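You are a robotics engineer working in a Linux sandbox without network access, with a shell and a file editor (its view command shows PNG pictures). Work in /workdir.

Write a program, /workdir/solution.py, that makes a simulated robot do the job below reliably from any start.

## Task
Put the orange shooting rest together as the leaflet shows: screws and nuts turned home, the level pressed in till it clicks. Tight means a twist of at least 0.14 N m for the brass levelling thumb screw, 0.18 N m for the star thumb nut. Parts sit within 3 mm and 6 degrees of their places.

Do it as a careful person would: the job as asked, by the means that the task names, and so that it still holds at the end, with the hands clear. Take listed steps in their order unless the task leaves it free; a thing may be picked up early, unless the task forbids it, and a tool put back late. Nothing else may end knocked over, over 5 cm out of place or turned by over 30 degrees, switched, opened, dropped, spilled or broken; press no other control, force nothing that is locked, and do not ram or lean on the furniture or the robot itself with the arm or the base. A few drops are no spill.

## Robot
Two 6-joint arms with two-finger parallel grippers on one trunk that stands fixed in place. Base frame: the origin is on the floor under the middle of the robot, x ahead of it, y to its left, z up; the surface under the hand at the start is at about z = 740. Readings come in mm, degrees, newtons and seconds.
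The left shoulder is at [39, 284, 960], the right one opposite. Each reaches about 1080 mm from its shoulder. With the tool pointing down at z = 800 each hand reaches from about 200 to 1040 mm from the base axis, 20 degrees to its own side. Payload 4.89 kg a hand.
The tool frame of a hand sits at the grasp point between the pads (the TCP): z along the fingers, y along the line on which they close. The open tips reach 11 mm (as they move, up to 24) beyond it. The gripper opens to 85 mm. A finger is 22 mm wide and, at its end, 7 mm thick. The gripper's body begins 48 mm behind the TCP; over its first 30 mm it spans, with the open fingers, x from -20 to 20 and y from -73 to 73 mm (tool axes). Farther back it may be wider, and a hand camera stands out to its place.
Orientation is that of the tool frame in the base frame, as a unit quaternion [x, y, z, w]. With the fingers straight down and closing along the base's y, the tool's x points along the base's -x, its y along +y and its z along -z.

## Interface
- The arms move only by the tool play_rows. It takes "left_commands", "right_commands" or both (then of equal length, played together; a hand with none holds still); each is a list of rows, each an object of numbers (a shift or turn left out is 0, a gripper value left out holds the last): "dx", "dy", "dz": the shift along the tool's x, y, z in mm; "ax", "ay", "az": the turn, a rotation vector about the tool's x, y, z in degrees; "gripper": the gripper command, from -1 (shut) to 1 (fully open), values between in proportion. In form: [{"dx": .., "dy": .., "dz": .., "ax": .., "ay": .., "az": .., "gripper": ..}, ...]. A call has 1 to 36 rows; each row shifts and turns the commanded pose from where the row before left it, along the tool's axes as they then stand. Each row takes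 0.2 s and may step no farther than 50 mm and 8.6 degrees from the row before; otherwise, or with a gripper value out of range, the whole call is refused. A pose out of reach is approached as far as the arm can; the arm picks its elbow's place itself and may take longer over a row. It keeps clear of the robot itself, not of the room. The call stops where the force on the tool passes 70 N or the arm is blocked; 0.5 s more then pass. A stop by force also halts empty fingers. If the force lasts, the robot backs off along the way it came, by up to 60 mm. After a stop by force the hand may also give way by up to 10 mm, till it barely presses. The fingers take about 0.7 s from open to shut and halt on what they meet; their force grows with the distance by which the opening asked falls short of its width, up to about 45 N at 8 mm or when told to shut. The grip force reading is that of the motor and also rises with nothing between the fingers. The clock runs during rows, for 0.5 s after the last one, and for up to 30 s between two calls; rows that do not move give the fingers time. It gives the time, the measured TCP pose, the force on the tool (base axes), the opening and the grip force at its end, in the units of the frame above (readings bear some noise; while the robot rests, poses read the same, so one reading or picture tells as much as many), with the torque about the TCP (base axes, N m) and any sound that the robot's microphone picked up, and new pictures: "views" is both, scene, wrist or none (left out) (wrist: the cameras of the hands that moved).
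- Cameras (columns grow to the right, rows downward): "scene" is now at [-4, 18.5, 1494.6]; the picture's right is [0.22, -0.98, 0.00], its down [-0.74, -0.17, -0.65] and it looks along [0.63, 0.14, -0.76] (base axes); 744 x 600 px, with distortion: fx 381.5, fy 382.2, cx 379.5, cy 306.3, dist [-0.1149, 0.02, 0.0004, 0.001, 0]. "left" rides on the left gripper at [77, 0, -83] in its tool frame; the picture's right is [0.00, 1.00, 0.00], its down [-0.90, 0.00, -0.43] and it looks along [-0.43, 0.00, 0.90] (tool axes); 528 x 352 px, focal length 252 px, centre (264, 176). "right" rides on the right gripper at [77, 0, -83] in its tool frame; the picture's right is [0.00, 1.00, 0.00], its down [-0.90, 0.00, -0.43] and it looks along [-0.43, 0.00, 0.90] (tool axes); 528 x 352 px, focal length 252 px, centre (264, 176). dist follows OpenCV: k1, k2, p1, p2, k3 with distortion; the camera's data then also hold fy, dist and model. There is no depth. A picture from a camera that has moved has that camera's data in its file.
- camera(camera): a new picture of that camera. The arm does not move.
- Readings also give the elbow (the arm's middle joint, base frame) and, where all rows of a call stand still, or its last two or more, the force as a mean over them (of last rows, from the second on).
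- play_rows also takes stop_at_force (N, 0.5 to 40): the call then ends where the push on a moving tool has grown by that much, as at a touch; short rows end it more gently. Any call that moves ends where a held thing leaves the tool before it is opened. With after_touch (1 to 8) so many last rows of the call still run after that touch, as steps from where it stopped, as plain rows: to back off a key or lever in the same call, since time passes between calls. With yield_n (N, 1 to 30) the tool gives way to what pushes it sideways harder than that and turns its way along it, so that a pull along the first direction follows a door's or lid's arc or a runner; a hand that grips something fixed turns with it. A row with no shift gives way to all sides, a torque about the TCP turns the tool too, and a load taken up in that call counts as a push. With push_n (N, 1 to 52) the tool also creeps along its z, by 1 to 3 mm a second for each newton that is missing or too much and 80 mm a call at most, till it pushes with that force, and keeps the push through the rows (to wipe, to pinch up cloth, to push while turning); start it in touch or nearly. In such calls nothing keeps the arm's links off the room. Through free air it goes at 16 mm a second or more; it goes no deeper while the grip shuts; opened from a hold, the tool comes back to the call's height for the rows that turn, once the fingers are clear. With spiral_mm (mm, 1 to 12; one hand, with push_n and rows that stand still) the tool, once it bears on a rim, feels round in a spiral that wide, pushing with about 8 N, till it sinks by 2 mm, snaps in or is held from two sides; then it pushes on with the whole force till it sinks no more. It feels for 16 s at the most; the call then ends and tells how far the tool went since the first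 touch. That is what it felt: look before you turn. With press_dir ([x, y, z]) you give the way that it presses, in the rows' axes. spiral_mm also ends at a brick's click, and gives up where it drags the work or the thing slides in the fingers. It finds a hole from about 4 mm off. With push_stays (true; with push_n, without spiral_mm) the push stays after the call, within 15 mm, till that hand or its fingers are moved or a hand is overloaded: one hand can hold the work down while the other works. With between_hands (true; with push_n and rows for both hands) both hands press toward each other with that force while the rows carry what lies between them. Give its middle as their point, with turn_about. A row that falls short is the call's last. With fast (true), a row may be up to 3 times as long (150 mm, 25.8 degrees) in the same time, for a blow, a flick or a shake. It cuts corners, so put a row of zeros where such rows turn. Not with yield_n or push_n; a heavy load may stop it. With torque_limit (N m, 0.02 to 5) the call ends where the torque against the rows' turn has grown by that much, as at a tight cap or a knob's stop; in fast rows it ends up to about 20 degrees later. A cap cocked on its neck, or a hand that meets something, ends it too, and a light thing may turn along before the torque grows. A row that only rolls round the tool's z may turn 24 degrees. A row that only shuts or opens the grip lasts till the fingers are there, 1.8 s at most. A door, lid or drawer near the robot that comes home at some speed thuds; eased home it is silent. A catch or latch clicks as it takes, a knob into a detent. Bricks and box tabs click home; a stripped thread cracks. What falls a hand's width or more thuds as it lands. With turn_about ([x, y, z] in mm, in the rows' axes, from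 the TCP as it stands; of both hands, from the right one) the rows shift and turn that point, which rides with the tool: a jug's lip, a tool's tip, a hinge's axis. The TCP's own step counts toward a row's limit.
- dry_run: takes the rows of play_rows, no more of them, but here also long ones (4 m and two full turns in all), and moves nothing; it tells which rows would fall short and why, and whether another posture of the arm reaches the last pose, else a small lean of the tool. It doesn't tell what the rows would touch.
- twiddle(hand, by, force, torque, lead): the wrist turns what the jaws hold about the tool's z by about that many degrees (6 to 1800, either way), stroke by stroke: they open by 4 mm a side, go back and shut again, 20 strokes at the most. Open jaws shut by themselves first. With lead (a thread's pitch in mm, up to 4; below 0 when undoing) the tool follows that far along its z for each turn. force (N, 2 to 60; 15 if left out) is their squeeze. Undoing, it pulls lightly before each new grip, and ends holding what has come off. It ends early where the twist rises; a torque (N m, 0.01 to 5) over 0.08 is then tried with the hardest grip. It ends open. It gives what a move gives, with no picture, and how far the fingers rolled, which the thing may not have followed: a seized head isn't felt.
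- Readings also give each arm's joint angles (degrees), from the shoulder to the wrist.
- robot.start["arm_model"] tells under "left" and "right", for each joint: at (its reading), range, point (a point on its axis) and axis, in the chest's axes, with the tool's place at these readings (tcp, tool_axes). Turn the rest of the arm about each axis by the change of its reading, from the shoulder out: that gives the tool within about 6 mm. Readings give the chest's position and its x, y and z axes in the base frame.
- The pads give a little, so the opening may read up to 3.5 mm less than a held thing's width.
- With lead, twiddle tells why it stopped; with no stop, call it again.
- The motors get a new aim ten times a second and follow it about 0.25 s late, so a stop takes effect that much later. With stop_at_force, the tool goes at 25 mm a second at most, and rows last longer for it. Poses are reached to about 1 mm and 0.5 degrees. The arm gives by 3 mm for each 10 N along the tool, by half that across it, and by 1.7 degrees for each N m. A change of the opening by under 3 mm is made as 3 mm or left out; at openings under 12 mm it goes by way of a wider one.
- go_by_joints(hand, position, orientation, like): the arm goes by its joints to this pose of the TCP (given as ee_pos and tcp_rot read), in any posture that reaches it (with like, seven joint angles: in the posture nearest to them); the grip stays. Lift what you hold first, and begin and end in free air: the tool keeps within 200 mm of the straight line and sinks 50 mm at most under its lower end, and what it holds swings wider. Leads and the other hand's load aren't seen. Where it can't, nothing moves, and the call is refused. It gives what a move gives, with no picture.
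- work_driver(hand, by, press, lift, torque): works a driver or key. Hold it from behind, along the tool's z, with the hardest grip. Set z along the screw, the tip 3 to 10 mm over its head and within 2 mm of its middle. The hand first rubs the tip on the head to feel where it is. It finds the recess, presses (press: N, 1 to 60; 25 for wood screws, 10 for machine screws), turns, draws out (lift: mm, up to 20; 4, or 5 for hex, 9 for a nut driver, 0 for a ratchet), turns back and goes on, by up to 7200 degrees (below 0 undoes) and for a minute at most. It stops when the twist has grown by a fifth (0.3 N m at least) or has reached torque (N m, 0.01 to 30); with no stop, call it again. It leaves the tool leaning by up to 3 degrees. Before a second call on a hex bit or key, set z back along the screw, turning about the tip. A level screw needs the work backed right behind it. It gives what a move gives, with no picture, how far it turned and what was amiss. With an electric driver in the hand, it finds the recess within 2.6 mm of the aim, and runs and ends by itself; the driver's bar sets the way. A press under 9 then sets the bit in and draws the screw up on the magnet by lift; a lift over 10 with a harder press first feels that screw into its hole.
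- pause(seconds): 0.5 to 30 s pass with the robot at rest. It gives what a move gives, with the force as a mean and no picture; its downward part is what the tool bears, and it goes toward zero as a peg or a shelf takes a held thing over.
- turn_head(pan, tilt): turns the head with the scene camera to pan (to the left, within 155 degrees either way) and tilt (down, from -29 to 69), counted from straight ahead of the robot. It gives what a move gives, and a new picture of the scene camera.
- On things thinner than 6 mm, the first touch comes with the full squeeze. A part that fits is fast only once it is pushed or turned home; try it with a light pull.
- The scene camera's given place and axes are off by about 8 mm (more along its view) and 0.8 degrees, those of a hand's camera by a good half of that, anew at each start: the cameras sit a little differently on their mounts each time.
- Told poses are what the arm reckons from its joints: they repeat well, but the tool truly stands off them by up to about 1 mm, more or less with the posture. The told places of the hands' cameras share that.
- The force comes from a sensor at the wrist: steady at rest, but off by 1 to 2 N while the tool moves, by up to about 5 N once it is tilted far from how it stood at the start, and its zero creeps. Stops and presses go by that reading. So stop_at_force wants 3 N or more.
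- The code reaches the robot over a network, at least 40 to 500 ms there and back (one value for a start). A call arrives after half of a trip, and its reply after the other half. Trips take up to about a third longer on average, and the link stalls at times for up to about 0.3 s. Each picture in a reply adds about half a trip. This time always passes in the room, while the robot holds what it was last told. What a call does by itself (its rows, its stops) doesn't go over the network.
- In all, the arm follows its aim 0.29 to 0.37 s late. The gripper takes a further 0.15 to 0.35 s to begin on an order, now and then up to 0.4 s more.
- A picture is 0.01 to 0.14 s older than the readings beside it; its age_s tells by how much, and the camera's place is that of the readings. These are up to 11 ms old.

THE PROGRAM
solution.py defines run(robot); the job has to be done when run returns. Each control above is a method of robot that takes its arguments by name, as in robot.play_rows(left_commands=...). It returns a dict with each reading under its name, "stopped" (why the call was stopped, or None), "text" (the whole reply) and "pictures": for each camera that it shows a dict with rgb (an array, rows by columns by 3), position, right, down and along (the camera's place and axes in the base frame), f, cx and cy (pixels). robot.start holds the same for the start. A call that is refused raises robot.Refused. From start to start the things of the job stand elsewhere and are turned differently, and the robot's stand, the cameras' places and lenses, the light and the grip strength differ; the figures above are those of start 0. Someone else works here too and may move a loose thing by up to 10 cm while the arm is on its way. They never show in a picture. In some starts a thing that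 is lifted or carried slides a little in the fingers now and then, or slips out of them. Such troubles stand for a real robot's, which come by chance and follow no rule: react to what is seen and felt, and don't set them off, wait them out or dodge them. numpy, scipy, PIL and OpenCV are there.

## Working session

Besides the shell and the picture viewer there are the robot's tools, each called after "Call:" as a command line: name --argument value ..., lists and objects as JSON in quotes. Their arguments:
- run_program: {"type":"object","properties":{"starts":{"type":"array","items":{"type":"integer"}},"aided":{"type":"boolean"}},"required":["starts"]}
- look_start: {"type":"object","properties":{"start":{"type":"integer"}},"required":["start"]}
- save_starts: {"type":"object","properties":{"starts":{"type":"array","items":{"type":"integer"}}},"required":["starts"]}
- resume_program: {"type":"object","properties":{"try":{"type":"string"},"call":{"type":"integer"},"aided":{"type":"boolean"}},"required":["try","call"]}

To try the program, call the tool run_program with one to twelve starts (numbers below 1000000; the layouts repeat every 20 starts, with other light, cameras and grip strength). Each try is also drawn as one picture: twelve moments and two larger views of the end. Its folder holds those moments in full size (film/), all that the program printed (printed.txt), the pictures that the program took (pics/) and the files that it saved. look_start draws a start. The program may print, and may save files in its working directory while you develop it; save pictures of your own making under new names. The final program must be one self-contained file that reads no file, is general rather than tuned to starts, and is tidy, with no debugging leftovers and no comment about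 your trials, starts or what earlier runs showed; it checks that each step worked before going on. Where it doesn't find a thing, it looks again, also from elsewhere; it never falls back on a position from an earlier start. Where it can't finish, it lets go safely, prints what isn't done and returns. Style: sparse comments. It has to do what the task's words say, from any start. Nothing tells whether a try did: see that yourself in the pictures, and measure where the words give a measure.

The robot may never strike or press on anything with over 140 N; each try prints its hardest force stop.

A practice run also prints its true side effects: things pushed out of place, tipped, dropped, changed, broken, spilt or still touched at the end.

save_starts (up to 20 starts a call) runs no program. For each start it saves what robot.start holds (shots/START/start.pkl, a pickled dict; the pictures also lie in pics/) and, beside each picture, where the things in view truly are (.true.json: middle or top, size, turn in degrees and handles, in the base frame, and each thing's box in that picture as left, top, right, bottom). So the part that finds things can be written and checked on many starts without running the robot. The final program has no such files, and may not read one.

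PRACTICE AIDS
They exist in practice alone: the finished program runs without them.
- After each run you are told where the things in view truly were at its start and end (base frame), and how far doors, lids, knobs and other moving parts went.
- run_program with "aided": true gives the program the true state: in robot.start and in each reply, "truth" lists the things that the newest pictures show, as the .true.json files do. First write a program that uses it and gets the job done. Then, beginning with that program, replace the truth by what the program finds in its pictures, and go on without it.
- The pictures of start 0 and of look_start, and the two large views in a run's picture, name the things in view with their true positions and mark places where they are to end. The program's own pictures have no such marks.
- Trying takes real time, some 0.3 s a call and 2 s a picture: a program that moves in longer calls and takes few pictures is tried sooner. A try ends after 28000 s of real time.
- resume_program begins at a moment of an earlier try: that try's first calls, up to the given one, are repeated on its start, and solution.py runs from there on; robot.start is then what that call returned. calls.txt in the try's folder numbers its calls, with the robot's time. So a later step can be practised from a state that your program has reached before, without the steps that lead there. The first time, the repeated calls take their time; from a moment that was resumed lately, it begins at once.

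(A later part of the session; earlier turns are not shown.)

```bash
cd /workdir && cat src/c_vision.py
```

```text
# ---------------------------------------------------------------- pictures

# Mean and spread of log red/green, log blue/green and log brightness, counted from the board's grey.
GREY = ((0, 0, 0.02), (0.02, 0.02, 0.14))
TONES = {
    'board': [GREY, ((0, 0, -0.35), (0.025, 0.03, 0.22))],
    'wood': [((0.24, -0.35, -0.15), (0.03, 0.05, 0.2)), ((0.25, -0.36, -0.55), (0.04, 0.06, 0.3))],
    'orange': [((0.77, -0.54, -0.88), (0.1, 0.17, 0.35))],
    'brass': [((0.3, -1.0, -0.5), (0.1, 0.25, 0.4)), ((0.15, -0.65, 0.3), (0.1, 0.25, 0.3))],
    'steel': [((0, 0.02, -0.3), (0.025, 0.03, 0.4)), ((0.1, -0.12, -0.7), (0.08, 0.13, 0.35)), GREY],
    'black': [((0, 0.02, -1.2), (0.03, 0.04, 0.3)), ((0.2, -0.3, -1.6), (0.13, 0.25, 0.45))],
    'leather': [((0.4, -0.4, -0.89), (0.05, 0.09, 0.28))],
    'white': [((0.02, -0.04, 0.1), (0.02, 0.03, 0.22)), GREY],
    'green': [((-0.18, -1.2, 0.2), (0.05, 0.4, 0.22))],
    'red': [((1.03, -0.07, -1.07), (0.15, 0.07, 0.22))],
    'hole': [((0.08, -0.06, -1.1), (0.1, 0.12, 0.6))],
    None: [((0.15, -0.2, -0.3), (0.2, 0.3, 0.6))],
}
AREA = 0.12
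# What gives a part away from afar: its tones, their height over the table, and the weight of stray edges.
SIGNS = {'ring': (['brass'], [3], 0), 'wheel': (['black', 'steel'], [8], 1), 'pin': (['red'], [9], 0),
         'washer': (['white'], [3], 0.5), 'cradle': (['black'], [20, 38], 0), 'bag': (['leather'], [35], 0),
         'column': (['black'], [22, 54], 0.3), 'screw': (['brass'], [15, 45], 0), 'nut': (['black'], [12, 27], 0),
         'level': (['green', 'black'], [14], 0), 'jaw': (['steel'], [8], 1.5)}


def pose_of(picture):
    return rigid(np.transpose([picture[key] for key in ('right', 'down', 'along', 'position')]))


def sample(image, uv):
    uv = uv.astype(np.float32)
    return cv2.remap(image, uv[..., 0], uv[..., 1], cv2.INTER_LINEAR, borderMode=cv2.BORDER_REPLICATE)


class View:
    """A picture from a hand camera, and what the known things lead one to expect in it."""

    def __init__(self, picture, arm):
        self.arm, self.tool, self.gap, self.told = arm, arm.pose, arm.gap, pose_of(picture)
        self.focal, self.middle = picture['f'], np.array([picture['cx'], picture['cy']])
        self.image = cv2.GaussianBlur(np.sqrt(picture['rgb'].astype(np.float32) / 255 + 0.01), (0, 0), 0.7)
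        self.size = np.array(self.image.shape[1::-1])
        self.likelihoods = {}
        self.place()

    def place(self):
        self.pose = shift(*self.arm.bias) @ self.told @ self.arm.mount
        self.eye, self.back = self.pose[:3, 3], inv(self.pose)

    def afresh(self):
        """Forgets what was worked out with an earlier calibration."""
        self.__dict__.pop('colour', None)
        self.likelihoods = {}
        return self

    def project(self, points):
        local = apply(self.back, points)
        depth = np.maximum(local[..., 2], 1)
        return local[..., :2] / depth[..., None] * self.focal + self.middle, depth

    def render(self, solids):
        """The depth and the number of the nearest solid at each pixel."""
        u, v = ((np.arange(0.5, n, 2, dtype=np.float32) - c) / self.focal for n, c in zip(self.size, self.middle))
        depth, index = np.full((len(v), len(u)), 3000, np.float32), np.full((len(v), len(u)), -1, np.int16)
        for i, s in enumerate(solids):
            uv, z = self.project(s.corners)
            least, most = (uv.min(0), uv.max(0) + 2) if z.min() > 1 else ((0, 0), self.size)
            (u0, v0), (u1, v1) = np.clip([least, most], 0, self.size).astype(int) // 2
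            if z.max() > 1 and u0 < u1 and v0 < v1:
                n = (s.normals @ self.pose[:3, :3]).astype(np.float32)[..., None, None]
                rate = n[:, 0] * u[u0:u1] + (n[:, 1] * v[v0:v1, None] + n[:, 2] + 1e-7)
                room = (s.offsets - s.normals @ self.eye).astype(np.float32)
                if room.min() < 0:
                    near = rate / np.where(abs(room) < 1e-3, 1e-3, room)[:, None, None]
                    enter = near[room < 0].min(0)
                    hit = (enter > near[room >= 0].max(0)) & (enter * depth[v0:v1, u0:u1] > 1)
                    depth[v0:v1, u0:u1][hit], index[v0:v1, u0:u1][hit] = 1 / enter[hit], i
        return [a.repeat(2, 0).repeat(2, 1) for a in (depth, index)]

    def expect(self, solids, margin=3):
        """Takes the solids as the background against which a thing is looked for."""
        self.place()
        fingers, body = hand_model(round(self.gap))
        hand = cv2.erode(self.render(moved(fingers + body[:-3], self.tool))[0], np.ones((2 * margin + 1,) * 2))
        depth, index = self.render(solids)
        self.depth = np.minimum(depth, hand)
        self.depth[:3], self.depth[-3:], self.depth[:, :3], self.depth[:, -3:] = 0, 0, 0, 0
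        self.behind = np.array([s.tone for s in solids] + ['black', None], object)
        self.index = np.where(hand < depth, len(solids), index).astype(np.int16)
        self.maps = {}
        return self

    def colour(self):
        """Log red/green, log blue/green and log brightness, counted from the board's grey."""
        logs = 2 * np.log(self.image) - self.arm.grey
        return np.dstack([logs[..., 0] - logs[..., 1], logs[..., 2] - logs[..., 1], logs[..., 1]]).astype(np.float32)

    def grain(self):
        """The strength of edges, times the cosine and sine of twice their direction."""
        dx, dy = (cv2.Sobel(self.image, -1, k, 1 - k, scale=0.125) for k in (1, 0))
        xx, xy, yy = (np.sum(a * b, -1) for a, b in ((dx, dx), (dx, dy), (dy, dy)))
        return np.dstack([xx - yy, 2 * xy]) / (xx + yy + 0.02 ** 2)[..., None]

    def likelihood(self, tone):
        if tone not in self.likelihoods:
            total = 0.03
            for mean, spread in np.float32(TONES[tone]):
                d = cv2.transform(cv2.transform(self.colour, np.c_[np.eye(3), -mean] / spread[:, None]) ** 2, np.ones((1, 3)))
                total = total + cv2.pow(1 + d / 6, -4.5) / np.float32(14 * spread.prod() * len(TONES[tone]))
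            self.likelihoods[tone] = total.astype(np.float16)
        return self.likelihoods[tone].astype(np.float32)

    def evidence(self, tone):
        """For each pixel, from -1 to 1: how much more it looks like this tone than like the background."""
        if not self.maps:
            self.maps[None] = np.max([self.likelihood(t) * cv2.dilate(np.uint8(self.behind == t)[self.index], np.ones((4, 4)))
                                      for t in set(self.behind)], 0)
        if tone not in self.maps:
            evidence = np.tanh(np.log(self.likelihood(tone) / self.maps[None]) / 3)
            self.maps[tone] = np.minimum(evidence, np.float32(np.where(self.behind == None, 0.25, 1))[self.index])
        return self.maps[tone]

    def sees(self, points):
        uv, depth = self.project(points)
        u, v = np.moveaxis(np.clip(uv + 0.5, 0, self.size - 1).astype(int), -1, 0)
        return depth < self.depth[v, u] + 4

    def outline(self, shape, pose):
        """The edge samples in sight: point, pixel, normal, length in pixels and whether on the silhouette."""
        eye = apply(inv(pose), self.eye)
        rows = shape.edges_from(eye)
        points = apply(pose, rows[:, :3])
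        uv = self.project(points)[0]
        along = (self.project(apply(pose, rows[:, :3] + 0.1 * rows[:, 3:6]))[0] - uv) * 10
        ray = eye - rows[:, :3]
        rim = np.sum(ray * rows[:, 6:9], 1) * np.sum(ray * rows[:, 9:12], 1) < 0
        return points, uv, unit(along)[:, ::-1] * (-1, 1), norm(along) * rows[:, 12], rim

    def match(self, uv, normal, reach):
        """The offset and strength of the best edge within reach along each normal."""
        steps = np.arange(-reach - 1, reach + 1.01, 0.5)
        line = uv[:, None] + normal[:, None] * steps[:, None]
        side = normal[:, None, ::-1] * (-1, 1)
        left, right = sample(self.image, line - side), sample(self.image, line + side)
        profile = (left + right + sample(self.image, line)) / 3
        slope = norm(profile[:, 2:] - profile[:, :-2])
        a, b, c = slope[:, :-2], slope[:, 1:-1], slope[:, 2:]
        strength = b ** 2 / (b ** 2 + 0.022 ** 2 + 0.5 * norm(left - right)[:, 2:-2] ** 2) * ((b > a) & (b >= c))
        best = np.argmax(strength * b ** 0.25 * np.exp(-1.45 * (steps[2:-2] / reach) ** 2), 1)
        a, b, c, strength = (k[np.arange(len(uv)), best] for k in (a, b, c, strength))
        return steps[2:-2][best] + 0.25 * (a - c) / np.minimum(a - 2 * b + c, -1e-6) * (strength > 0), strength

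    def residuals(self, shape, pose, reach):
        """For each edge sample: its point, the pixels it moves per mm, its offset and its weight."""
        points, uv, normal, length, _ = self.outline(shape, pose)
        seen = self.sees(points)
        if not seen.any():
            return np.zeros((0, 3)), np.zeros((0, 3)), np.zeros(0), np.zeros(0)
        points, uv, normal, length = points[seen], uv[seen], normal[seen], length[seen]
        offset, strength = self.match(uv, normal, reach)
        depth = (points - self.eye) @ self.pose[:3, 2]
        rate = np.c_[normal * self.focal, -np.sum(normal * (uv - self.middle), 1)] / depth[:, None]
        return points, rate @ self.pose[:3, :3].T, offset, strength * np.minimum(length / 4, 1)

    def surface(self, shape, pose):
        """The surface samples that face the camera: point, pixel, area in pixels and tone."""
        rows, tones = shape.skin
        eye = apply(inv(pose), self.eye)
        facing = np.sum(unit(eye - rows[:, :3]) * rows[:, 3:6], 1)
        keep = np.nonzero((facing > 0.15) & (tones != None))[0]
        keep = keep[~shape.hides(rows[keep, :3], eye)]
        points = apply(pose, rows[keep, :3])
        uv, depth = self.project(points)
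        return points, uv, rows[keep, 6] * facing[keep] * (self.focal / depth) ** 2, tones[keep]

    def support(self, shape, pose):
        """The evidence for the shape at this pose, and the most that there could be in sight."""
        points, uv, normal, length, rim = self.outline(shape, pose)
        length = length * self.sees(points)
        if length.sum() < 5:
            return 0.0, 0.0
        offset, strength = self.match(uv, normal, 2)
        doubt = np.where(rim, 0.35, 0.2) * shape.contrast
        found, most = length @ (strength * np.exp(-offset ** 2 / 2) - doubt), length @ (1 - doubt)
        points, uv, area, tones = self.surface(shape, pose)
        area = area * self.sees(points) * AREA * norm(apply(pose, shape.centre) - self.eye) / self.focal
        for tone in set(tones):
            evidence = sample(self.evidence(tone), uv[None, tones == tone])[0]
            found, most = found + area[tones == tone] @ evidence, most + area[tones == tone] @ abs(evidence)
        mask = np.zeros(self.depth.shape, np.uint8)
        for solid in shape.solids:
            cv2.fillConvexPoly(mask, cv2.convexHull(np.int32(self.project(apply(pose, solid.corners))[0] + 0.5)), 1)
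        around = cv2.dilate(mask, np.ones((11, 11))) > cv2.dilate(mask, np.ones((5, 5)))
        spill = np.max([self.evidence(t)[around] for t in set(tones)] + [np.zeros(around.sum())], 0) ** 2
        return found - 0.3 * spill.sum(), most


def twist_rows(points, rate, frame):
    """How each edge sample moves when its body is shifted along, and turned about, the frame's axes."""
    return np.c_[rate @ frame[:3, :3], np.radians(np.cross(points - frame[:3, 3], rate)) @ frame[:3, :3]]


def stepped(frame, x):
    return frame @ shift(*x[:3]) @ turn(x[3:6])


def solve(rows, offset, weight, reach, spread, drift):
    """A robust least-squares step, with a prior that pulls back what has drifted."""
    step, prior = np.zeros(len(spread)), 0.5 / np.asarray(spread, float) ** 2
    for _ in range(6):
        w = weight / (1 + ((offset - rows @ step) / (0.3 * reach)) ** 2)
        step = np.linalg.solve(rows.T @ (rows * w[:, None]) + np.diag(prior), rows.T @ (w * offset) - prior * drift)
    return step


def refine(shape, pose, views, spread=(5, 5, 5, 8, 8, 8), frame=None, reaches=(5, 4, 3, 2, 2), riders=()):
    """Fits the shape's edges to the pictures; `spread` is how freely it may shift and turn in the frame."""
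    frame = shift(*apply(pose, shape.centre)) if frame is None else frame
    local, x = inv(frame) @ pose, np.zeros(6)
    bodies = [(shape, np.eye(4))] + [(part.kind.shape, inv(pose) @ part.pose) for part in riders]
    for reach in reaches:
        samples = [view.residuals(body, pose @ T, reach) for view in views for body, T in bodies]
        points, rate, offset, weight = map(np.concatenate, zip(*samples))
        x += solve(twist_rows(points, rate, placed(frame, apply(frame, x[:3]))), offset, weight, reach, spread, x)
        pose = stepped(frame, x) @ local
    return pose


def calibrate(arms, views, bench):
    """Fits the cameras' mounts, the arms' offsets and the bench's pose to pictures from many sides."""
    spread = [20, 20, 5, 0.01, 0.01, 3] + [3, 3, 5, 0.5, 0.5, 0.5, 0.3, 0.3, 0.3] * 2
    x = np.zeros(len(spread))
    for reach in (14, 12, 10, 7, 5, 4, 3, 2, 2, 2):
        blocks = []
        for view, shape in itertools.product(views, (TRIPOD, HOLDERS)):
            view.place()
            points, rate, offset, weight = view.residuals(shape, stepped(bench, x), reach)
            own = np.c_[-twist_rows(points, rate, view.pose), -rate]
            rows = np.hstack([twist_rows(points, rate, stepped(bench, x))] + [own * (arm is view.arm) for arm in arms])
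            blocks.append((rows, offset, weight * 60 / (60 + weight.sum())))
        x += solve(*map(np.concatenate, zip(*blocks)), reach, spread, x)
        for arm, own in zip(arms, x[6:].reshape(2, 9)):
            arm.mount, arm.bias = stepped(np.eye(4), own), own[6:].copy()
    return stepped(bench, x)


def support(shape, pose, views):
    found, most = np.sum([v.support(shape, pose) for v in views], 0)
    return found, found / max(most, 60)


def sweep(shape, poses, offsets, views, cell):
    """The rough evidence for the shape at each pose, shifted by each offset."""
    centre = apply(poses[0], shape.centre)
    scores = np.zeros((len(poses), len(offsets)), np.float32)
    for view in views:
        middle, depth = view.project(centre)
        pixels = cell * view.focal / depth
        moves = np.rint((view.project(centre + offsets)[0] - middle) / pixels).astype(int)
        reach = abs(moves).max()
        if depth < 60 or reach > 80:
            continue
        half = int(1.6 * shape.radius / cell) + reach + 3
        grid = middle + pixels * np.moveaxis(np.mgrid[-half:half + 1, -half:half + 1], 0, -1)[..., ::-1]
        free = (view.depth > depth - 0.6 * shape.radius).astype(np.float32)
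        tones = list(set(shape.skin[1]) - {None})
        layers = [view.grain[..., 0], view.grain[..., 1], 1] + [view.evidence(t) for t in tones]
        layers = [sample(cv2.GaussianBlur(free * a, (0, 0), 0.6 * pixels), grid) for a in layers]
        windows = sliding_window_view(np.array(layers), (2 * reach + 1,) * 2, (1, 2))
        for i, pose in enumerate(poses):
            _, edge_uv, n, length, rim = view.outline(shape, pose)
            _, uv, area, tone = view.surface(shape, pose)
            length = length * np.where(rim, 1, 0.6) * max(1, pixels / 2)
            weights = np.r_[length * (n[:, 0] ** 2 - n[:, 1] ** 2), length * 2 * n[:, 0] * n[:, 1], -0.1 * length,
                            area * AREA * depth / view.focal]
            layer = np.r_[np.repeat([0, 1, 2], len(n)), [3 + tones.index(t) for t in tone]].astype(int)
            at = np.rint((np.vstack([edge_uv] * 3 + [uv]) - middle) / pixels).astype(int) + half - reach
            u, v = np.clip(at, 0, windows.shape[1] - 1).T
            plane = np.tensordot(weights.astype(np.float32), windows[layer, v, u], 1)
            scores[i] += plane[moves[:, 1] + reach, moves[:, 0] + reach]
    return scores


def best_fit(shape, poses, views, **options):
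    """Refines each pose; gives the best one, its evidence and its quality."""
    fitted = [refine(shape, pose, views, **options) for pose in poses]
    return max(((pose, *support(shape, pose, views)) for pose in fitted), key=lambda fit: fit[1])


def leaders(poses, offsets, scores, count):
    return [shift(*offsets[scores[i].argmax()]) @ poses[i] for i in np.argsort(-scores.max(1))[:count]]


@functools.cache
def attitudes(kind, wobbling):
    """The ways in which a part may lie, spaced closely enough for a sweep."""
    step = 15 if kind.shape.radius < 60 else 10
    tilts = [np.eye(4)]
    for tilt in range(14, kind.wobble + 7, 14) if wobbling else ():
        tilts += [turn((np.cos(a), np.sin(a), 0), tilt) for a in np.radians(range(0, 360, 60 if tilt < 20 else 45))]
    found = np.zeros((0, 4, 4))
    for rest in kind.rests:
        for tilt, yaw in itertools.product(tilts if rest is kind.rests[0] else tilts[:1], range(-60, 300, step)):
            T = turn(Z, yaw) @ tilt @ rest
            if np.einsum('aij,bij->ab', found, T @ kind.symmetry).max(initial=0) < 2 + 2 * np.cos(np.radians(0.6 * step)):
                found = np.concatenate([found, [T]])
    return found


def recognise(kind, views, centre, span, world, thorough=True):
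    """Looks for a part that lies in any way near a point."""
    shape = kind.rough
    cell = max(2.0, shape.radius / 16, min(norm(v.eye - centre) for v in views) / 140)
    poses = np.array([shift(*centre) @ T @ shift(*-shape.centre) for T in attitudes(kind, thorough)])
    steps = np.arange(-round(span / cell), round(span / cell) + 1) * cell
    low = world.bench[2, 3] + TABLE - centre[2]
    heights = np.arange(max(low + 1, -45), max(low + shape.radius + 32, 14), cell)
    offsets = np.array(list(itertools.product(steps, steps, heights)))
    scores = sweep(shape, poses, offsets, views, cell)
    corners = carried(poses, shape.corners[::1 + len(shape.corners) // 60])
    floor = np.array([(corners[..., 2] - world.floor(corners + (x, y, 0))).min(1) for x in steps for y in steps])
    hover = (floor.T[:, :, None] + heights).reshape(len(poses), -1)
    scores -= abs(scores).max() * (np.clip(-hover / cell - 1.5, 0, 8) * 0.1 + np.clip(hover / cell - 1.5, 0, 3) * 0.03)
    pose = best_fit(kind.shape, leaders(poses, offsets, scores, 6), views)[0]
    middle = shift(*apply(pose, shape.centre))
    nudges = [np.eye(4)] + [turn(axis, a) for axis in (X, Y, Z) for a in (-7, 7) if thorough]
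    poses = np.array([middle @ T @ inv(middle) @ pose for T in nudges])
    offsets = np.array(list(itertools.product((-cell, 0, cell), repeat=3)))
    return best_fit(kind.shape, [pose] + leaders(poses, offsets, sweep(shape, poses, offsets, views, cell), 3), views)


def candidates(kind, views, world, count, near=None):
    """The likeliest places on the table for a part of this kind."""
    step, (tones, heights, edges) = 4, SIGNS[kind.name]
    grid = apply(world.bench, np.moveaxis(np.mgrid[-436:200:step, -490:700:step, :len(heights)], 0, -1))
    grid[..., 2] = world.floor(grid) + heights
    total, weight = 0, 0.2
    for view in views:
        plain = np.uint8([t in ('board', 'wood') for t in view.behind])[view.index]
        plain = cv2.erode(plain * (cv2.morphologyEx(view.index, cv2.MORPH_GRADIENT, np.ones((3, 3))) == 0), np.ones((3, 3)))
        novel = np.max([view.evidence(t) for t in tones], 0).clip(0) + edges * plain * norm(view.grain) ** 2
        uv, depth = view.project(grid)
        seen = view.sees(grid) * (300 / np.maximum(depth, 200)) ** 2
        total = total + seen * np.sqrt(0.05 + sample(novel, uv.reshape(len(uv), -1, 2)).reshape(seen.shape))
        weight = weight + seen
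    heat = ndimage.gaussian_filter((total / weight) ** 2, np.array([1, 1, 0]) * min(kind.shape.radius / 3.5, 20) / step)
    peaks = (heat == ndimage.maximum_filter(heat, 5)) & (True if near is None else norm((grid - near)[..., :2]) < 170)
    return grid[peaks][np.argsort(-heat[peaks])[:count]]


def showing(views, point, count):
    """The views that show a point best, from different sides."""
    around = point + 12 * np.array([Z, X + Z, Z - X, Y + Z, Z - Y])
    worth = {v: v.sees(around).mean() ** 2 / norm(v.eye - point) for v in views}
    chosen = []
    for _ in range(count):
        apart = {v: min([angle(v.eye - point, c.eye - point) for c in chosen] + [30]) for v in views}
        best = max(views, key=lambda v: worth[v] * apart[v])
        if worth[best] * apart[best] > 0.005:
            chosen.append(best)
    return chosen


def spot_tripod(picture):
    """The rough pose of the bench in a scene picture, and how well its orange tripod matches."""
    step, top = 4, 752
    grid = np.mgrid[300:1200:step, -600:600:step, top + 25:top + 26].transpose(1, 2, 3, 0)[:, :, 0]
    local = apply(inv(pose_of(picture)), grid)
    lens = np.array([[picture['f'], 0, picture['cx']], [0, picture.get('fy', picture['f']), picture['cy']], [0, 0, 1]])
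    uv = cv2.projectPoints(local.reshape(-1, 3), np.zeros(3), np.zeros(3), lens, np.array(picture.get('dist', [0.0] * 5)))[0]
    logs = np.log(cv2.GaussianBlur(picture['rgb'].astype(np.float32), (0, 0), 0.8) + 8)
    red = logs[..., 0] - logs[..., 1]
    orange = sample(np.clip((red - np.median(red) - 0.3) / 0.2, 0, 1), uv.reshape(*grid.shape[:2], 2))
    plan, found = np.mgrid[-160:161:step, -160:161:step, 18:19].reshape(3, -1).T, []
    for yaw in range(-60, 60, 3):
        pattern = np.float32(TRIPOD.distance(apply(turn(Z, -yaw), plan)) < 2).reshape(81, 81)
        match = cv2.filter2D(orange, -1, (pattern * 1.3 - 0.3) / pattern.sum())
        found.append((placed(turn(Z, yaw), (*grid.reshape(-1, 3)[match.argmax(), :2], top)), match.max()))
    return max(found, key=lambda f: f[1])
```

```bash
cd /workdir && cat src/g_job.py
```

```text
# ---------------------------------------------------------------- the job

STUDS = [shift(0, 68 * side) @ turn(Z, -90 * side) for side in (1, -1)]
# The leaflet's steps: the part, what it goes on, its seats there, and how high above them it enters and is let go.
STEPS = [
    ('screw', 'base', [shift(x, y, 1) for x, y in FEET], 25, 7.5),
    ('level', 'base', [shift(LEVEL_X, 0, 36)], 7.5, 2.5),
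    ('ring', 'base', [shift(z=HUB_TOP)], 16, 4),
    ('wheel', 'base', [shift(z=60)], 12, 0),
    ('column', 'base', [shift(z=24)], 48, 0),
    ('cradle', 'column', [shift(z=63.7)], 30, 0),
    ('jaw', 'cradle', [shift(z=38) @ stud for stud in STUDS], 20, 0),
    ('washer', 'cradle', [shift(z=41.4) @ stud for stud in STUDS], 16.6, 5.6),
    ('nut', 'cradle', [shift(z=44.4) @ stud for stud in STUDS], 13.6, 5.5),
    ('bag', 'cradle', [shift(z=38) @ turn(Z, 90)], 28, 0),
    ('pin', 'cradle', [shift(75.8, 0, 36.7)], 19, 0),
]
# The pitch of each thread, the twist in N m to which it is turned home, and the degrees turned between checks.
THREADS = {'screw': (1.25, 0.2, 720), 'nut': (1.0, 0.25, 240)}


class Job:
    def __init__(self, robot):
        self.robot, self.world = robot, World()
        self.arms = [Arm(robot, name, self.world) for name in ('left', 'right')]
        self.lookout = Lookout(robot, self.world, self.arms)
        self.seats = [(name, Place(local, self.world.named(parent)[0], depth, drop, turned=name == 'nut'))
                      for name, parent, places, depth, drop in STEPS for local in places]

    def reach(self, move):
        """Brings the open fingers round the part, after a last look that it is still there."""
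        arm, part, shape = self.lookout.use(move.arm), move.part, move.part.kind.shape
        arm.failures.append(move.take)
        arm.open(move.grip.opening)
        arm.travel(move.take @ shift(z=-BACK))
        view = arm.look().expect(self.world.solids([part]))
        pose, _, quality = best_fit(shape, [part.pose], [view], spread=(3, 3, 0.5, 1, 1, 2))
        trace('reach', part, view, pose, quality)
        if quality < 0.2 or part.kind.misfit(pose, part.pose)[0] > 3:
            raise Trouble('the %s is not where it was' % part.name)
        tilt = 0.05 if move.place.turned and move.take is move.leave else 1
        pose = refine(shape, part.pose, part.views + [view], spread=(1, 1, 1, tilt, tilt, 2), reaches=(3, 2))
        pose = self.world.settled(part.kind, pose)
        tool = pose @ inv(part.pose) @ move.take
        part.put(pose)
        arm.settle(tool @ shift(z=5 - BACK))
        if not arm.feel(tool[:3, 2], [3] * 6 + [2] * 7 + [1] * 8):
            arm.settle(tool)
        elif (tool[:3, 3] - arm.pose[:3, 3]) @ tool[:3, 2] < 3:
            arm.line(arm.pose @ shift(z=-0.7))
        else:
            arm.line(tool @ shift(z=-BACK))
            raise Trouble('the fingers met something on the way to the %s' % part.name)
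        if move.grip.flat:
            arm.open(move.grip.width + 5)
            arm.feel(tool[:3, 2], [0.5] * 9)
        arm.held, arm.hold, arm.grip = part, inv(arm.pose) @ part.pose, move.grip

    def take(self, move):
        arm, part, width = move.arm, move.part, move.grip.width
        self.reach(move)
        rise = lift_height(part, part.pose, self.world, 8)
        if width > 12 and not move.grip.flat:
            arm.open(width + 3)
        arm.open(0)
        if not max(width - 4, width / 3) < arm.gap < width + 3:
            self.let_go(arm)
            raise Trouble('the fingers missed the %s' % part.name)
        if arm.feel(Z, [1.5] * 4 + [4] * int(rise / 4), 20):
            self.let_go(arm)
            raise Trouble('the %s is stuck' % part.name)
        arm.failures.pop()

    def let_go(self, arm):
        arm.held.put(arm.pose @ arm.hold)
        arm.held = None
        arm.open(arm.grip.opening)
        arm.line(arm.aim @ shift(z=-BACK), 8)

    def check_hold(self, arm, view):
        """Finds how the part now sits between the pads; tells whether it has slid."""
        part, shape = arm.held, arm.held.kind.shape
        view.expect(self.world.solids([part]))
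        view.likelihoods['white'] = view.likelihood('steel')
        expected = arm.pose @ arm.hold
        grip = placed(arm.pose, apply(expected, arm.grip.point))
        # One picture doesn't show shifts along its line of sight, so a slide is taken to go downward if it can.
        sight, fall = [unit(way @ grip[:3, :3] * (1, 0, 1)) for way in (grip[:3, 3] - view.eye, -Z)]
        across, aside = np.cross(Y, sight), np.cross(Y, fall)
        still = best_fit(shape, [expected], [view], spread=(0.1, 0.4, 0.4, 0.5, 0.7, 0.5), frame=grip @ swing(Z, across),
                         reaches=(3, 2, 2))
        slides = [(across, range(-30, 31, 5), -12, 18, 1.5)]
        if angle(sight, fall) > 25:
            slides = [(fall, range(-30, 31, 5), -4.5, 18, 1.5)]
        if 25 < angle(sight, fall) < 55:
            slides.append((aside * np.sign(aside @ sight), [0], 3, 9, 3.5))
        fits = [(still[2] + 0.12, still)]
        for way, turns, first, last, least in slides:
            frame = grip @ swing(Z, way)
            poses = np.array([frame @ turn(Y, a) @ inv(frame) @ expected for a in turns])
            offsets = np.arange(first, last + 0.1, 1.5)[:, None] * frame[:3, 2]
            scores = sweep(shape, poses, offsets, [view], 1.5)
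            unturned = shift(*offsets[scores[len(turns) // 2].argmax()]) @ expected
            for start, play in [(unturned, 0.3)] + [(T, 4) for T in leaders(poses, offsets, scores, len(turns) // 3)]:
                fit = best_fit(shape, [start], [view], spread=(0.2, 0.4, 3, 1, play, 1), frame=frame, reaches=(4, 3, 2, 2))
                distance, turned = part.kind.misfit(fit[0], still[0])
                if (distance > least or turned > 6) and fit[2] > (0.25 if turned < 4 else 0.33) and fit[1] > still[1]:
                    fits.append((fit[2] - max(0, turned - 3) / 70, fit))
        best = max(fits, key=lambda fit: fit[0])[1]
        trace('hold', part, view, still, best, expected, grip)
        arm.hold = inv(arm.pose) @ best[0]
        part.put(best[0])
        return best is not still

    def align(self, place, views):
        """Corrects the pose of what a place belongs to."""
        world, frame = self.world, shift(*place.pose[:3, 3])
        views = [view.expect(world.solids()) for view in views]
        guides = [(world.holders if place.parent is world.holders else world.base, 0.05)]
        if place.parent.name == 'cradle':
            guides.append((place.parent, 0.4))
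        for part, tilt in guides:
            spread = 1.5, 1.5, 0.3, tilt, tilt, 0.6
            pose = refine(part.kind.shape, part.pose, views, spread, frame, (6, 4, 3, 2, 2), part.load)
            trace('guide', part.kind.shape, views[-1], pose, 0, part.pose, frame)
            part.put(pose)

    def rethink(self, arm, places):
        """The best of these places for the part as it is held now, and the tool's pose there."""
        grip = copy.copy(arm.grip)
        grip.pose = inv(arm.hold)
        grip.axial = grip.axial and angle(grip.pose[:3, 2], -Z) < 6 and norm(grip.pose[:2, 3]) < 4
        best = min((Reach([arm], arm.held, place, self.world, [grip]) for place in places),
                   key=lambda r: r.costs.min() + r.place.price)
        if best.costs.min() >= BLOCKED:
            raise Trouble('the %s cannot be put there as it is held' % arm.held.name)
        return best.place, best.tools[0, 0]

    def leave(self, arm, place, tool, checked=True):
        """Carries the held part to a place and lowers it into it, by feel."""
        part = arm.held

        def above(height):
            return shift(z=height) @ part.kind.nearest(place.pose, tool @ arm.hold) @ inv(arm.hold)

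        arm.failures.append(tool)
        hover = max(place.depth + 8, lift_height(part, place.pose, self.world, 6))
        arm.travel(above(hover))
        for _ in range(3 * checked):
            view = arm.look()
            if not self.check_hold(arm, view):
                break
            arm.failures.pop()
            tool = self.rethink(arm, [place])[1]
            arm.failures.append(tool)
            arm.feel(Z, [3] * 3)
            arm.travel(above(hover))
        if place.parent and checked:
            self.align(place, [view])
        arm.settle(above(place.depth + 3))
        arm.feel(-Z, [0.7] * 9 + [1.2] * int(place.depth / 1.2 + 10))
        trace('height', arm.height_over(place), place.drop, place.depth)
        rim = max(place.depth - 7, place.drop + 2.5) if place.depth else np.inf
        if arm.height_over(place) > rim:
            arm.push(8, 6)
            trace('height', arm.height_over(place))
        if arm.height_over(place) > rim:
            arm.push(8, spiral_mm=4)
            trace('height', arm.height_over(place))
        if place.depth and place.drop + 2.5 < arm.height_over(place) < rim:
            arm.push(7, 8, yield_n=2)
            trace('height', arm.height_over(place))
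        if place.depth and not -7 < arm.height_over(place) <= rim:
            arm.line(shift(z=hover - arm.height_over(place)) @ arm.pose, 5)
            raise Trouble('the %s did not go in' % part.name)
        arm.failures.pop()

    def recover(self):
        """Leaves both hands empty; a part that is still held is set down."""
        for arm, attempt in itertools.product(self.arms, range(3)):
            try:
                if arm.held:
                    part = arm.held
                    part.put(arm.pose @ arm.hold)
                    spot = free_spots(part, self.world, [part.centre])[0]
                    places = headings(part.kind, part.pose, spot, 9)
                    if attempt == 0:
                        places += stopovers(part, self.world, part.centre)
                    if attempt < 2:
                        self.leave(arm, *self.rethink(arm, places), checked=False)
                    else:
                        arm.feel(-Z, [2] * 150)
                    self.let_go(arm)
            except Trouble as trouble:
                print('Could not set a part down, because %s.' % trouble)

    def in_the_way(self, move):
        for other in self.world.parts:
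            if other is not move.part and not other.fast and other.solids:
                ends = (move.take, False), (move.leave, move.place.turned)
                if min(hand_room(move.arm, tool[None], move.grip, 40, turned, other.solids) for tool, turned in ends) < 2:
                    return other
        return None

    def clear_for(self, move, waiting):
        """Puts aside a loose part that hinders the move; tells whether there was one."""
        other = self.in_the_way(move)
        trace('move', move, other)
        if other is None or other in waiting:
            return False
        if not other.views:
            self.lookout.find(other)
        if self.in_the_way(move) is other:
            places = [p for p in stopovers(other, self.world, other.centre) if norm(p.pose[:3, 3] - other.pose[:3, 3]) > 40]
            self.bring(other, places, [*waiting, move.part])
        return True

    def touch(self, arm, tool, past=3):
        """Lowers the shut finger tips to so far past this pose; tells whether they met something."""
        self.lookout.use(arm).open(0)
        arm.failures.append(tool)
        arm.travel(shift(z=12) @ tool)
        arm.failures.pop()
        arm.settle(shift(z=5) @ tool)
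        return arm.feel(-Z, [0.5] * 2 * (5 + past), 3.5)

    def drag(self, part):
        arm, tool, way = plan_drag(self.arms, part, self.world)
        trace('drag', part.name, arm.name, way, angle(tool[:3, 2], -Z))
        touched = self.touch(arm, tool, 13)
        arm.failures.append(tool)
        if touched:
            arm.push(6, int(norm(way) / 3), way)
        else:
            arm.line(shift(*way) @ arm.aim, 3, stop_at_force=15)
        part.put(shift(*(arm.pose - tool)[:2, 3]) @ part.pose)
        arm.line(shift(z=14 + (tool - arm.aim)[2, 3]) @ arm.aim, 4)

    def bring(self, part, goals, waiting=()):
        """Brings the part to one of the goals, with new grips on the way if need be. It ends still held."""
        for _ in range(8):
            if not part.views:
                self.lookout.find(part)
            try:
                move = plan(self.arms, part, goals, self.world)
            except NoGrip:
                self.drag(part)
                continue
            if not self.clear_for(move, waiting):
                self.take(move)
                self.leave(move.arm, move.place, move.leave)
                if move.place in goals and not waiting:
                    return move.arm
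                self.let_go(move.arm)
                if move.place in goals:
                    return None
        raise Trouble('the %s could not be brought to its place' % part.name)

    def grip_axially(self, part, seat):
        """Gets the fingers round a part that stands in its seat, ready to turn it."""
        views = part.views
        part.put(placed(seat.pose, part.centre) @ shift(*-part.kind.shape.centre))
        part.views = views
        for _ in range(5):
            reach = Reach(self.arms, part, Place(part.pose, turned=True), self.world)
            move = Move(reach, reach)
            move.leave = move.take
            if not self.clear_for(move, ()):
                self.reach(move)
                move.arm.failures.pop()
                return move.arm
        raise Trouble('there is no room to turn the %s' % part.name)

    def turn_home(self, arm, seat):
        """Turns the part down its thread, keeping the fingers where they belong; tells whether it got tight."""
        part = arm.held
        pitch, torque, stint = THREADS[part.name]
        home = apply(seat.pose, arm.grip.pose[:3, 3]) + 1.5 * Z
        travel = np.clip(arm.height_over(seat), 0, seat.drop + 1)
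        rolled, tight, undone = 0, False, False
        while not tight and rolled < 360 * (seat.drop / pitch + 4):
            reply = arm.twiddle(by=stint, force=20, torque=torque, lead=pitch)
            if arm.gap < arm.grip.width - 5:
                arm.lose()
            rolled += max(reply['fingers rolled'], 120)
            left = max(0, travel - pitch * rolled / 360)
            astray = home + left * Z - arm.pose[:3, 3]
            # Fingers that have sunk too low may have caught on something else.
            tight = 'torque asked' in (reply['stopped'] or '') and astray[2] < 2.5
            if tight and left > 3 and not undone:
                arm.twiddle(by=-min(rolled + 240, 1800), force=45, lead=-pitch)
                rolled, tight, undone = 0, False, True
            elif not tight and (abs(astray[2]) > 1.5 or norm(astray[:2]) > 2.5):
                arm.line(shift(*astray * (0.6, 0.6, 1)) @ arm.pose)
        arm.hold = inv(arm.pose) @ seat.pose
        self.let_go(arm)
        trace('turned', rolled, travel, tight)
        return tight

    def wedge_home(self, arm, seat):
        """Pushes the held bag down between the jaws, and away from a rail that it lands on."""
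        across = seat.pose[:3, 1]
        for force in (20, 30, 40):
            unloaded = arm.torque
            arm.push(force, 10)
            trace('height', arm.height_over(seat))
            if arm.height_over(seat) < 1.5:
                return
            borne = 1000 * np.cross(Z, arm.torque - unloaded) @ across / force
            arm.line(shift(z=2.5) @ arm.pose)
            arm.line(shift(*-across * np.clip(borne / 12, -1.5, 1.5)) @ arm.aim)
        arm.push(20, 6)

    def square_up(self, arm, seat):
        """Takes the seated pin to the base's middle line, which turns the cradle straight within its play."""
        base, cradle = self.world.base, seat.parent
        ahead, aside = (inv(base.pose) @ seat.pose)[:2, 3]
        trace('square', aside)
        if abs(aside) > 1:
            arm.line(shift(z=0.7) @ arm.pose)
            arm.feel(-np.sign(aside) * base.pose[:3, 1], [abs(aside) / 6] * 6, 6)
            cradle.put(base.pose @ turn(Z, -np.degrees(aside / ahead)) @ inv(base.pose) @ cradle.pose)

    def clicked(self):
        return any('snap' in sound or 'click' in sound for arm in self.arms for sound in arm.sounds)

    def press_home(self, arm):
        for force in (35, 50):
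            if not self.clicked():
                arm.push(force, 10)

    def poke_home(self, part):
        """Presses on a part that stands in its seat with the tips of the shut fingers."""
        choice = first_clear(self.arms, fingertip_poses(part, (0, 15)), (-3 * Z, 12 * Z), self.world.solids([part]))
        if not choice:
            raise Trouble('there is no room to press on the %s' % part.name)
        arm, tool = choice
        self.touch(arm, tool)
        self.press_home(arm)
        arm.line(shift(z=20) @ arm.aim, 5)
        part.views = []

    def sits(self, part, seat, slack=0.0, unmoved=SEEN):
        """Whether the part is seen to sit in its seat, or no more than `slack` above it."""
        if not part.views:
            self.lookout.find(part, unmoved=unmoved)
            if norm(part.pose[:3, 3] - seat.pose[:3, 3]) < 30:
                self.align(seat, part.views)
                for view in part.views:
                    view.expect(self.world.solids([part]))
                trace('seated', part, seat)
        raised = shift(z=np.clip(part.pose[2, 3] - seat.pose[2, 3], -3, slack)) @ seat.pose
        if part.name in THREADS:
            off = part.pose[:3, 3] - raised[:3, 3]
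            return norm(off[:2]) < 6 and abs(off[2]) < 2.9 and angle(part.pose[:3, 2], raised[:3, 2]) < 9
        distance, turned = part.kind.misfit(part.pose, raised)
        return distance < 2.9 and turned < (9 if slack or part.name == 'washer' else 5.5)

    def choose(self, name, seat):
        """The loose part of this kind that is easiest to bring to the seat."""
        def effort(part):
            if part.pose is None:
                return np.inf
            if norm(part.pose[:3, 3] - seat.pose[:3, 3]) < 30:
                return 0
            try:
                return plan(self.arms, part, [seat], self.world).total
            except Trouble:
                return 1000

        loose = [p for p in self.world.named(name) if not p.fast]
        return min(loose, key=effort) if len(loose) > 1 else loose[0]

    def attempt(self, part, seat):
        """Tries once to get the part into its seat and fast there; tells whether it is."""
        threaded, clicks = part.name in THREADS, part.name == 'level'
        slack = seat.drop + 2 if threaded or clicks else 0
        if not self.sits(part, seat, slack):
            for arm in self.arms:
                arm.sounds = []
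            arm = self.bring(part, [seat])
            if threaded and arm.grip.axial:
                return self.turn_home(arm, seat) and self.sits(part, seat, unmoved=GLIMPSED)
            if clicks and arm.grip.lean < 40:
                self.press_home(arm)
            if part.name == 'bag':
                self.wedge_home(arm, seat)
            if part.name == 'pin':
                self.square_up(arm, seat)
            self.let_go(arm)
            if not self.sits(part, seat, slack, unmoved=GLIMPSED):
                return False
        if threaded:
            return self.turn_home(self.grip_axially(part, seat), seat) and self.sits(part, seat, unmoved=GLIMPSED)
        if clicks and not self.clicked():
            self.poke_home(part)
            return self.clicked() and self.sits(part, seat, unmoved=GLIMPSED)
        return True

    def fit(self, name, seat):
        """Does one step of the leaflet."""
        for arm in self.arms:
            arm.failures = []
        losses = 0
        for number in range(12):
            try:
                if number:
                    self.lookout.review()
                part = self.choose(name, seat)
                if self.attempt(part, seat):
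                    part.put(part.kind.nearest(part.pose, seat.pose))
                    part.fast = True
                    seat.parent.riders.append(part)
                    return
            except Trouble as trouble:
                print('A setback: %s.' % trouble)
                losses += isinstance(trouble, Lost)
                if losses > 1:
                    raise
                self.recover()
                for other in self.world.parts:
                    other.views = []
        raise Trouble('the %s would not go into its place' % name)

    def withdraw(self):
        """Sets down whatever is held and takes both hands clear of the work."""
        self.recover()
        for arm in self.arms:
            try:
                arm.park()
            except Trouble:
                with contextlib.suppress(Trouble):
                    arm.open(max(arm.gap, 30))
                    arm.feel(Z, [5] * 24, 10)


def run(robot):
    job = Job(robot)
    left = list(job.seats)
    try:
        job.lookout.set_up()
        while left:
            job.fit(*left[0])
            left.pop(0)
        print('The shooting rest is put together.')
    except Trouble as trouble:
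        print('Stopped because %s. Not done: %s.' % (trouble, ', '.join(name for name, _ in left)))
    finally:
        job.withdraw()
```

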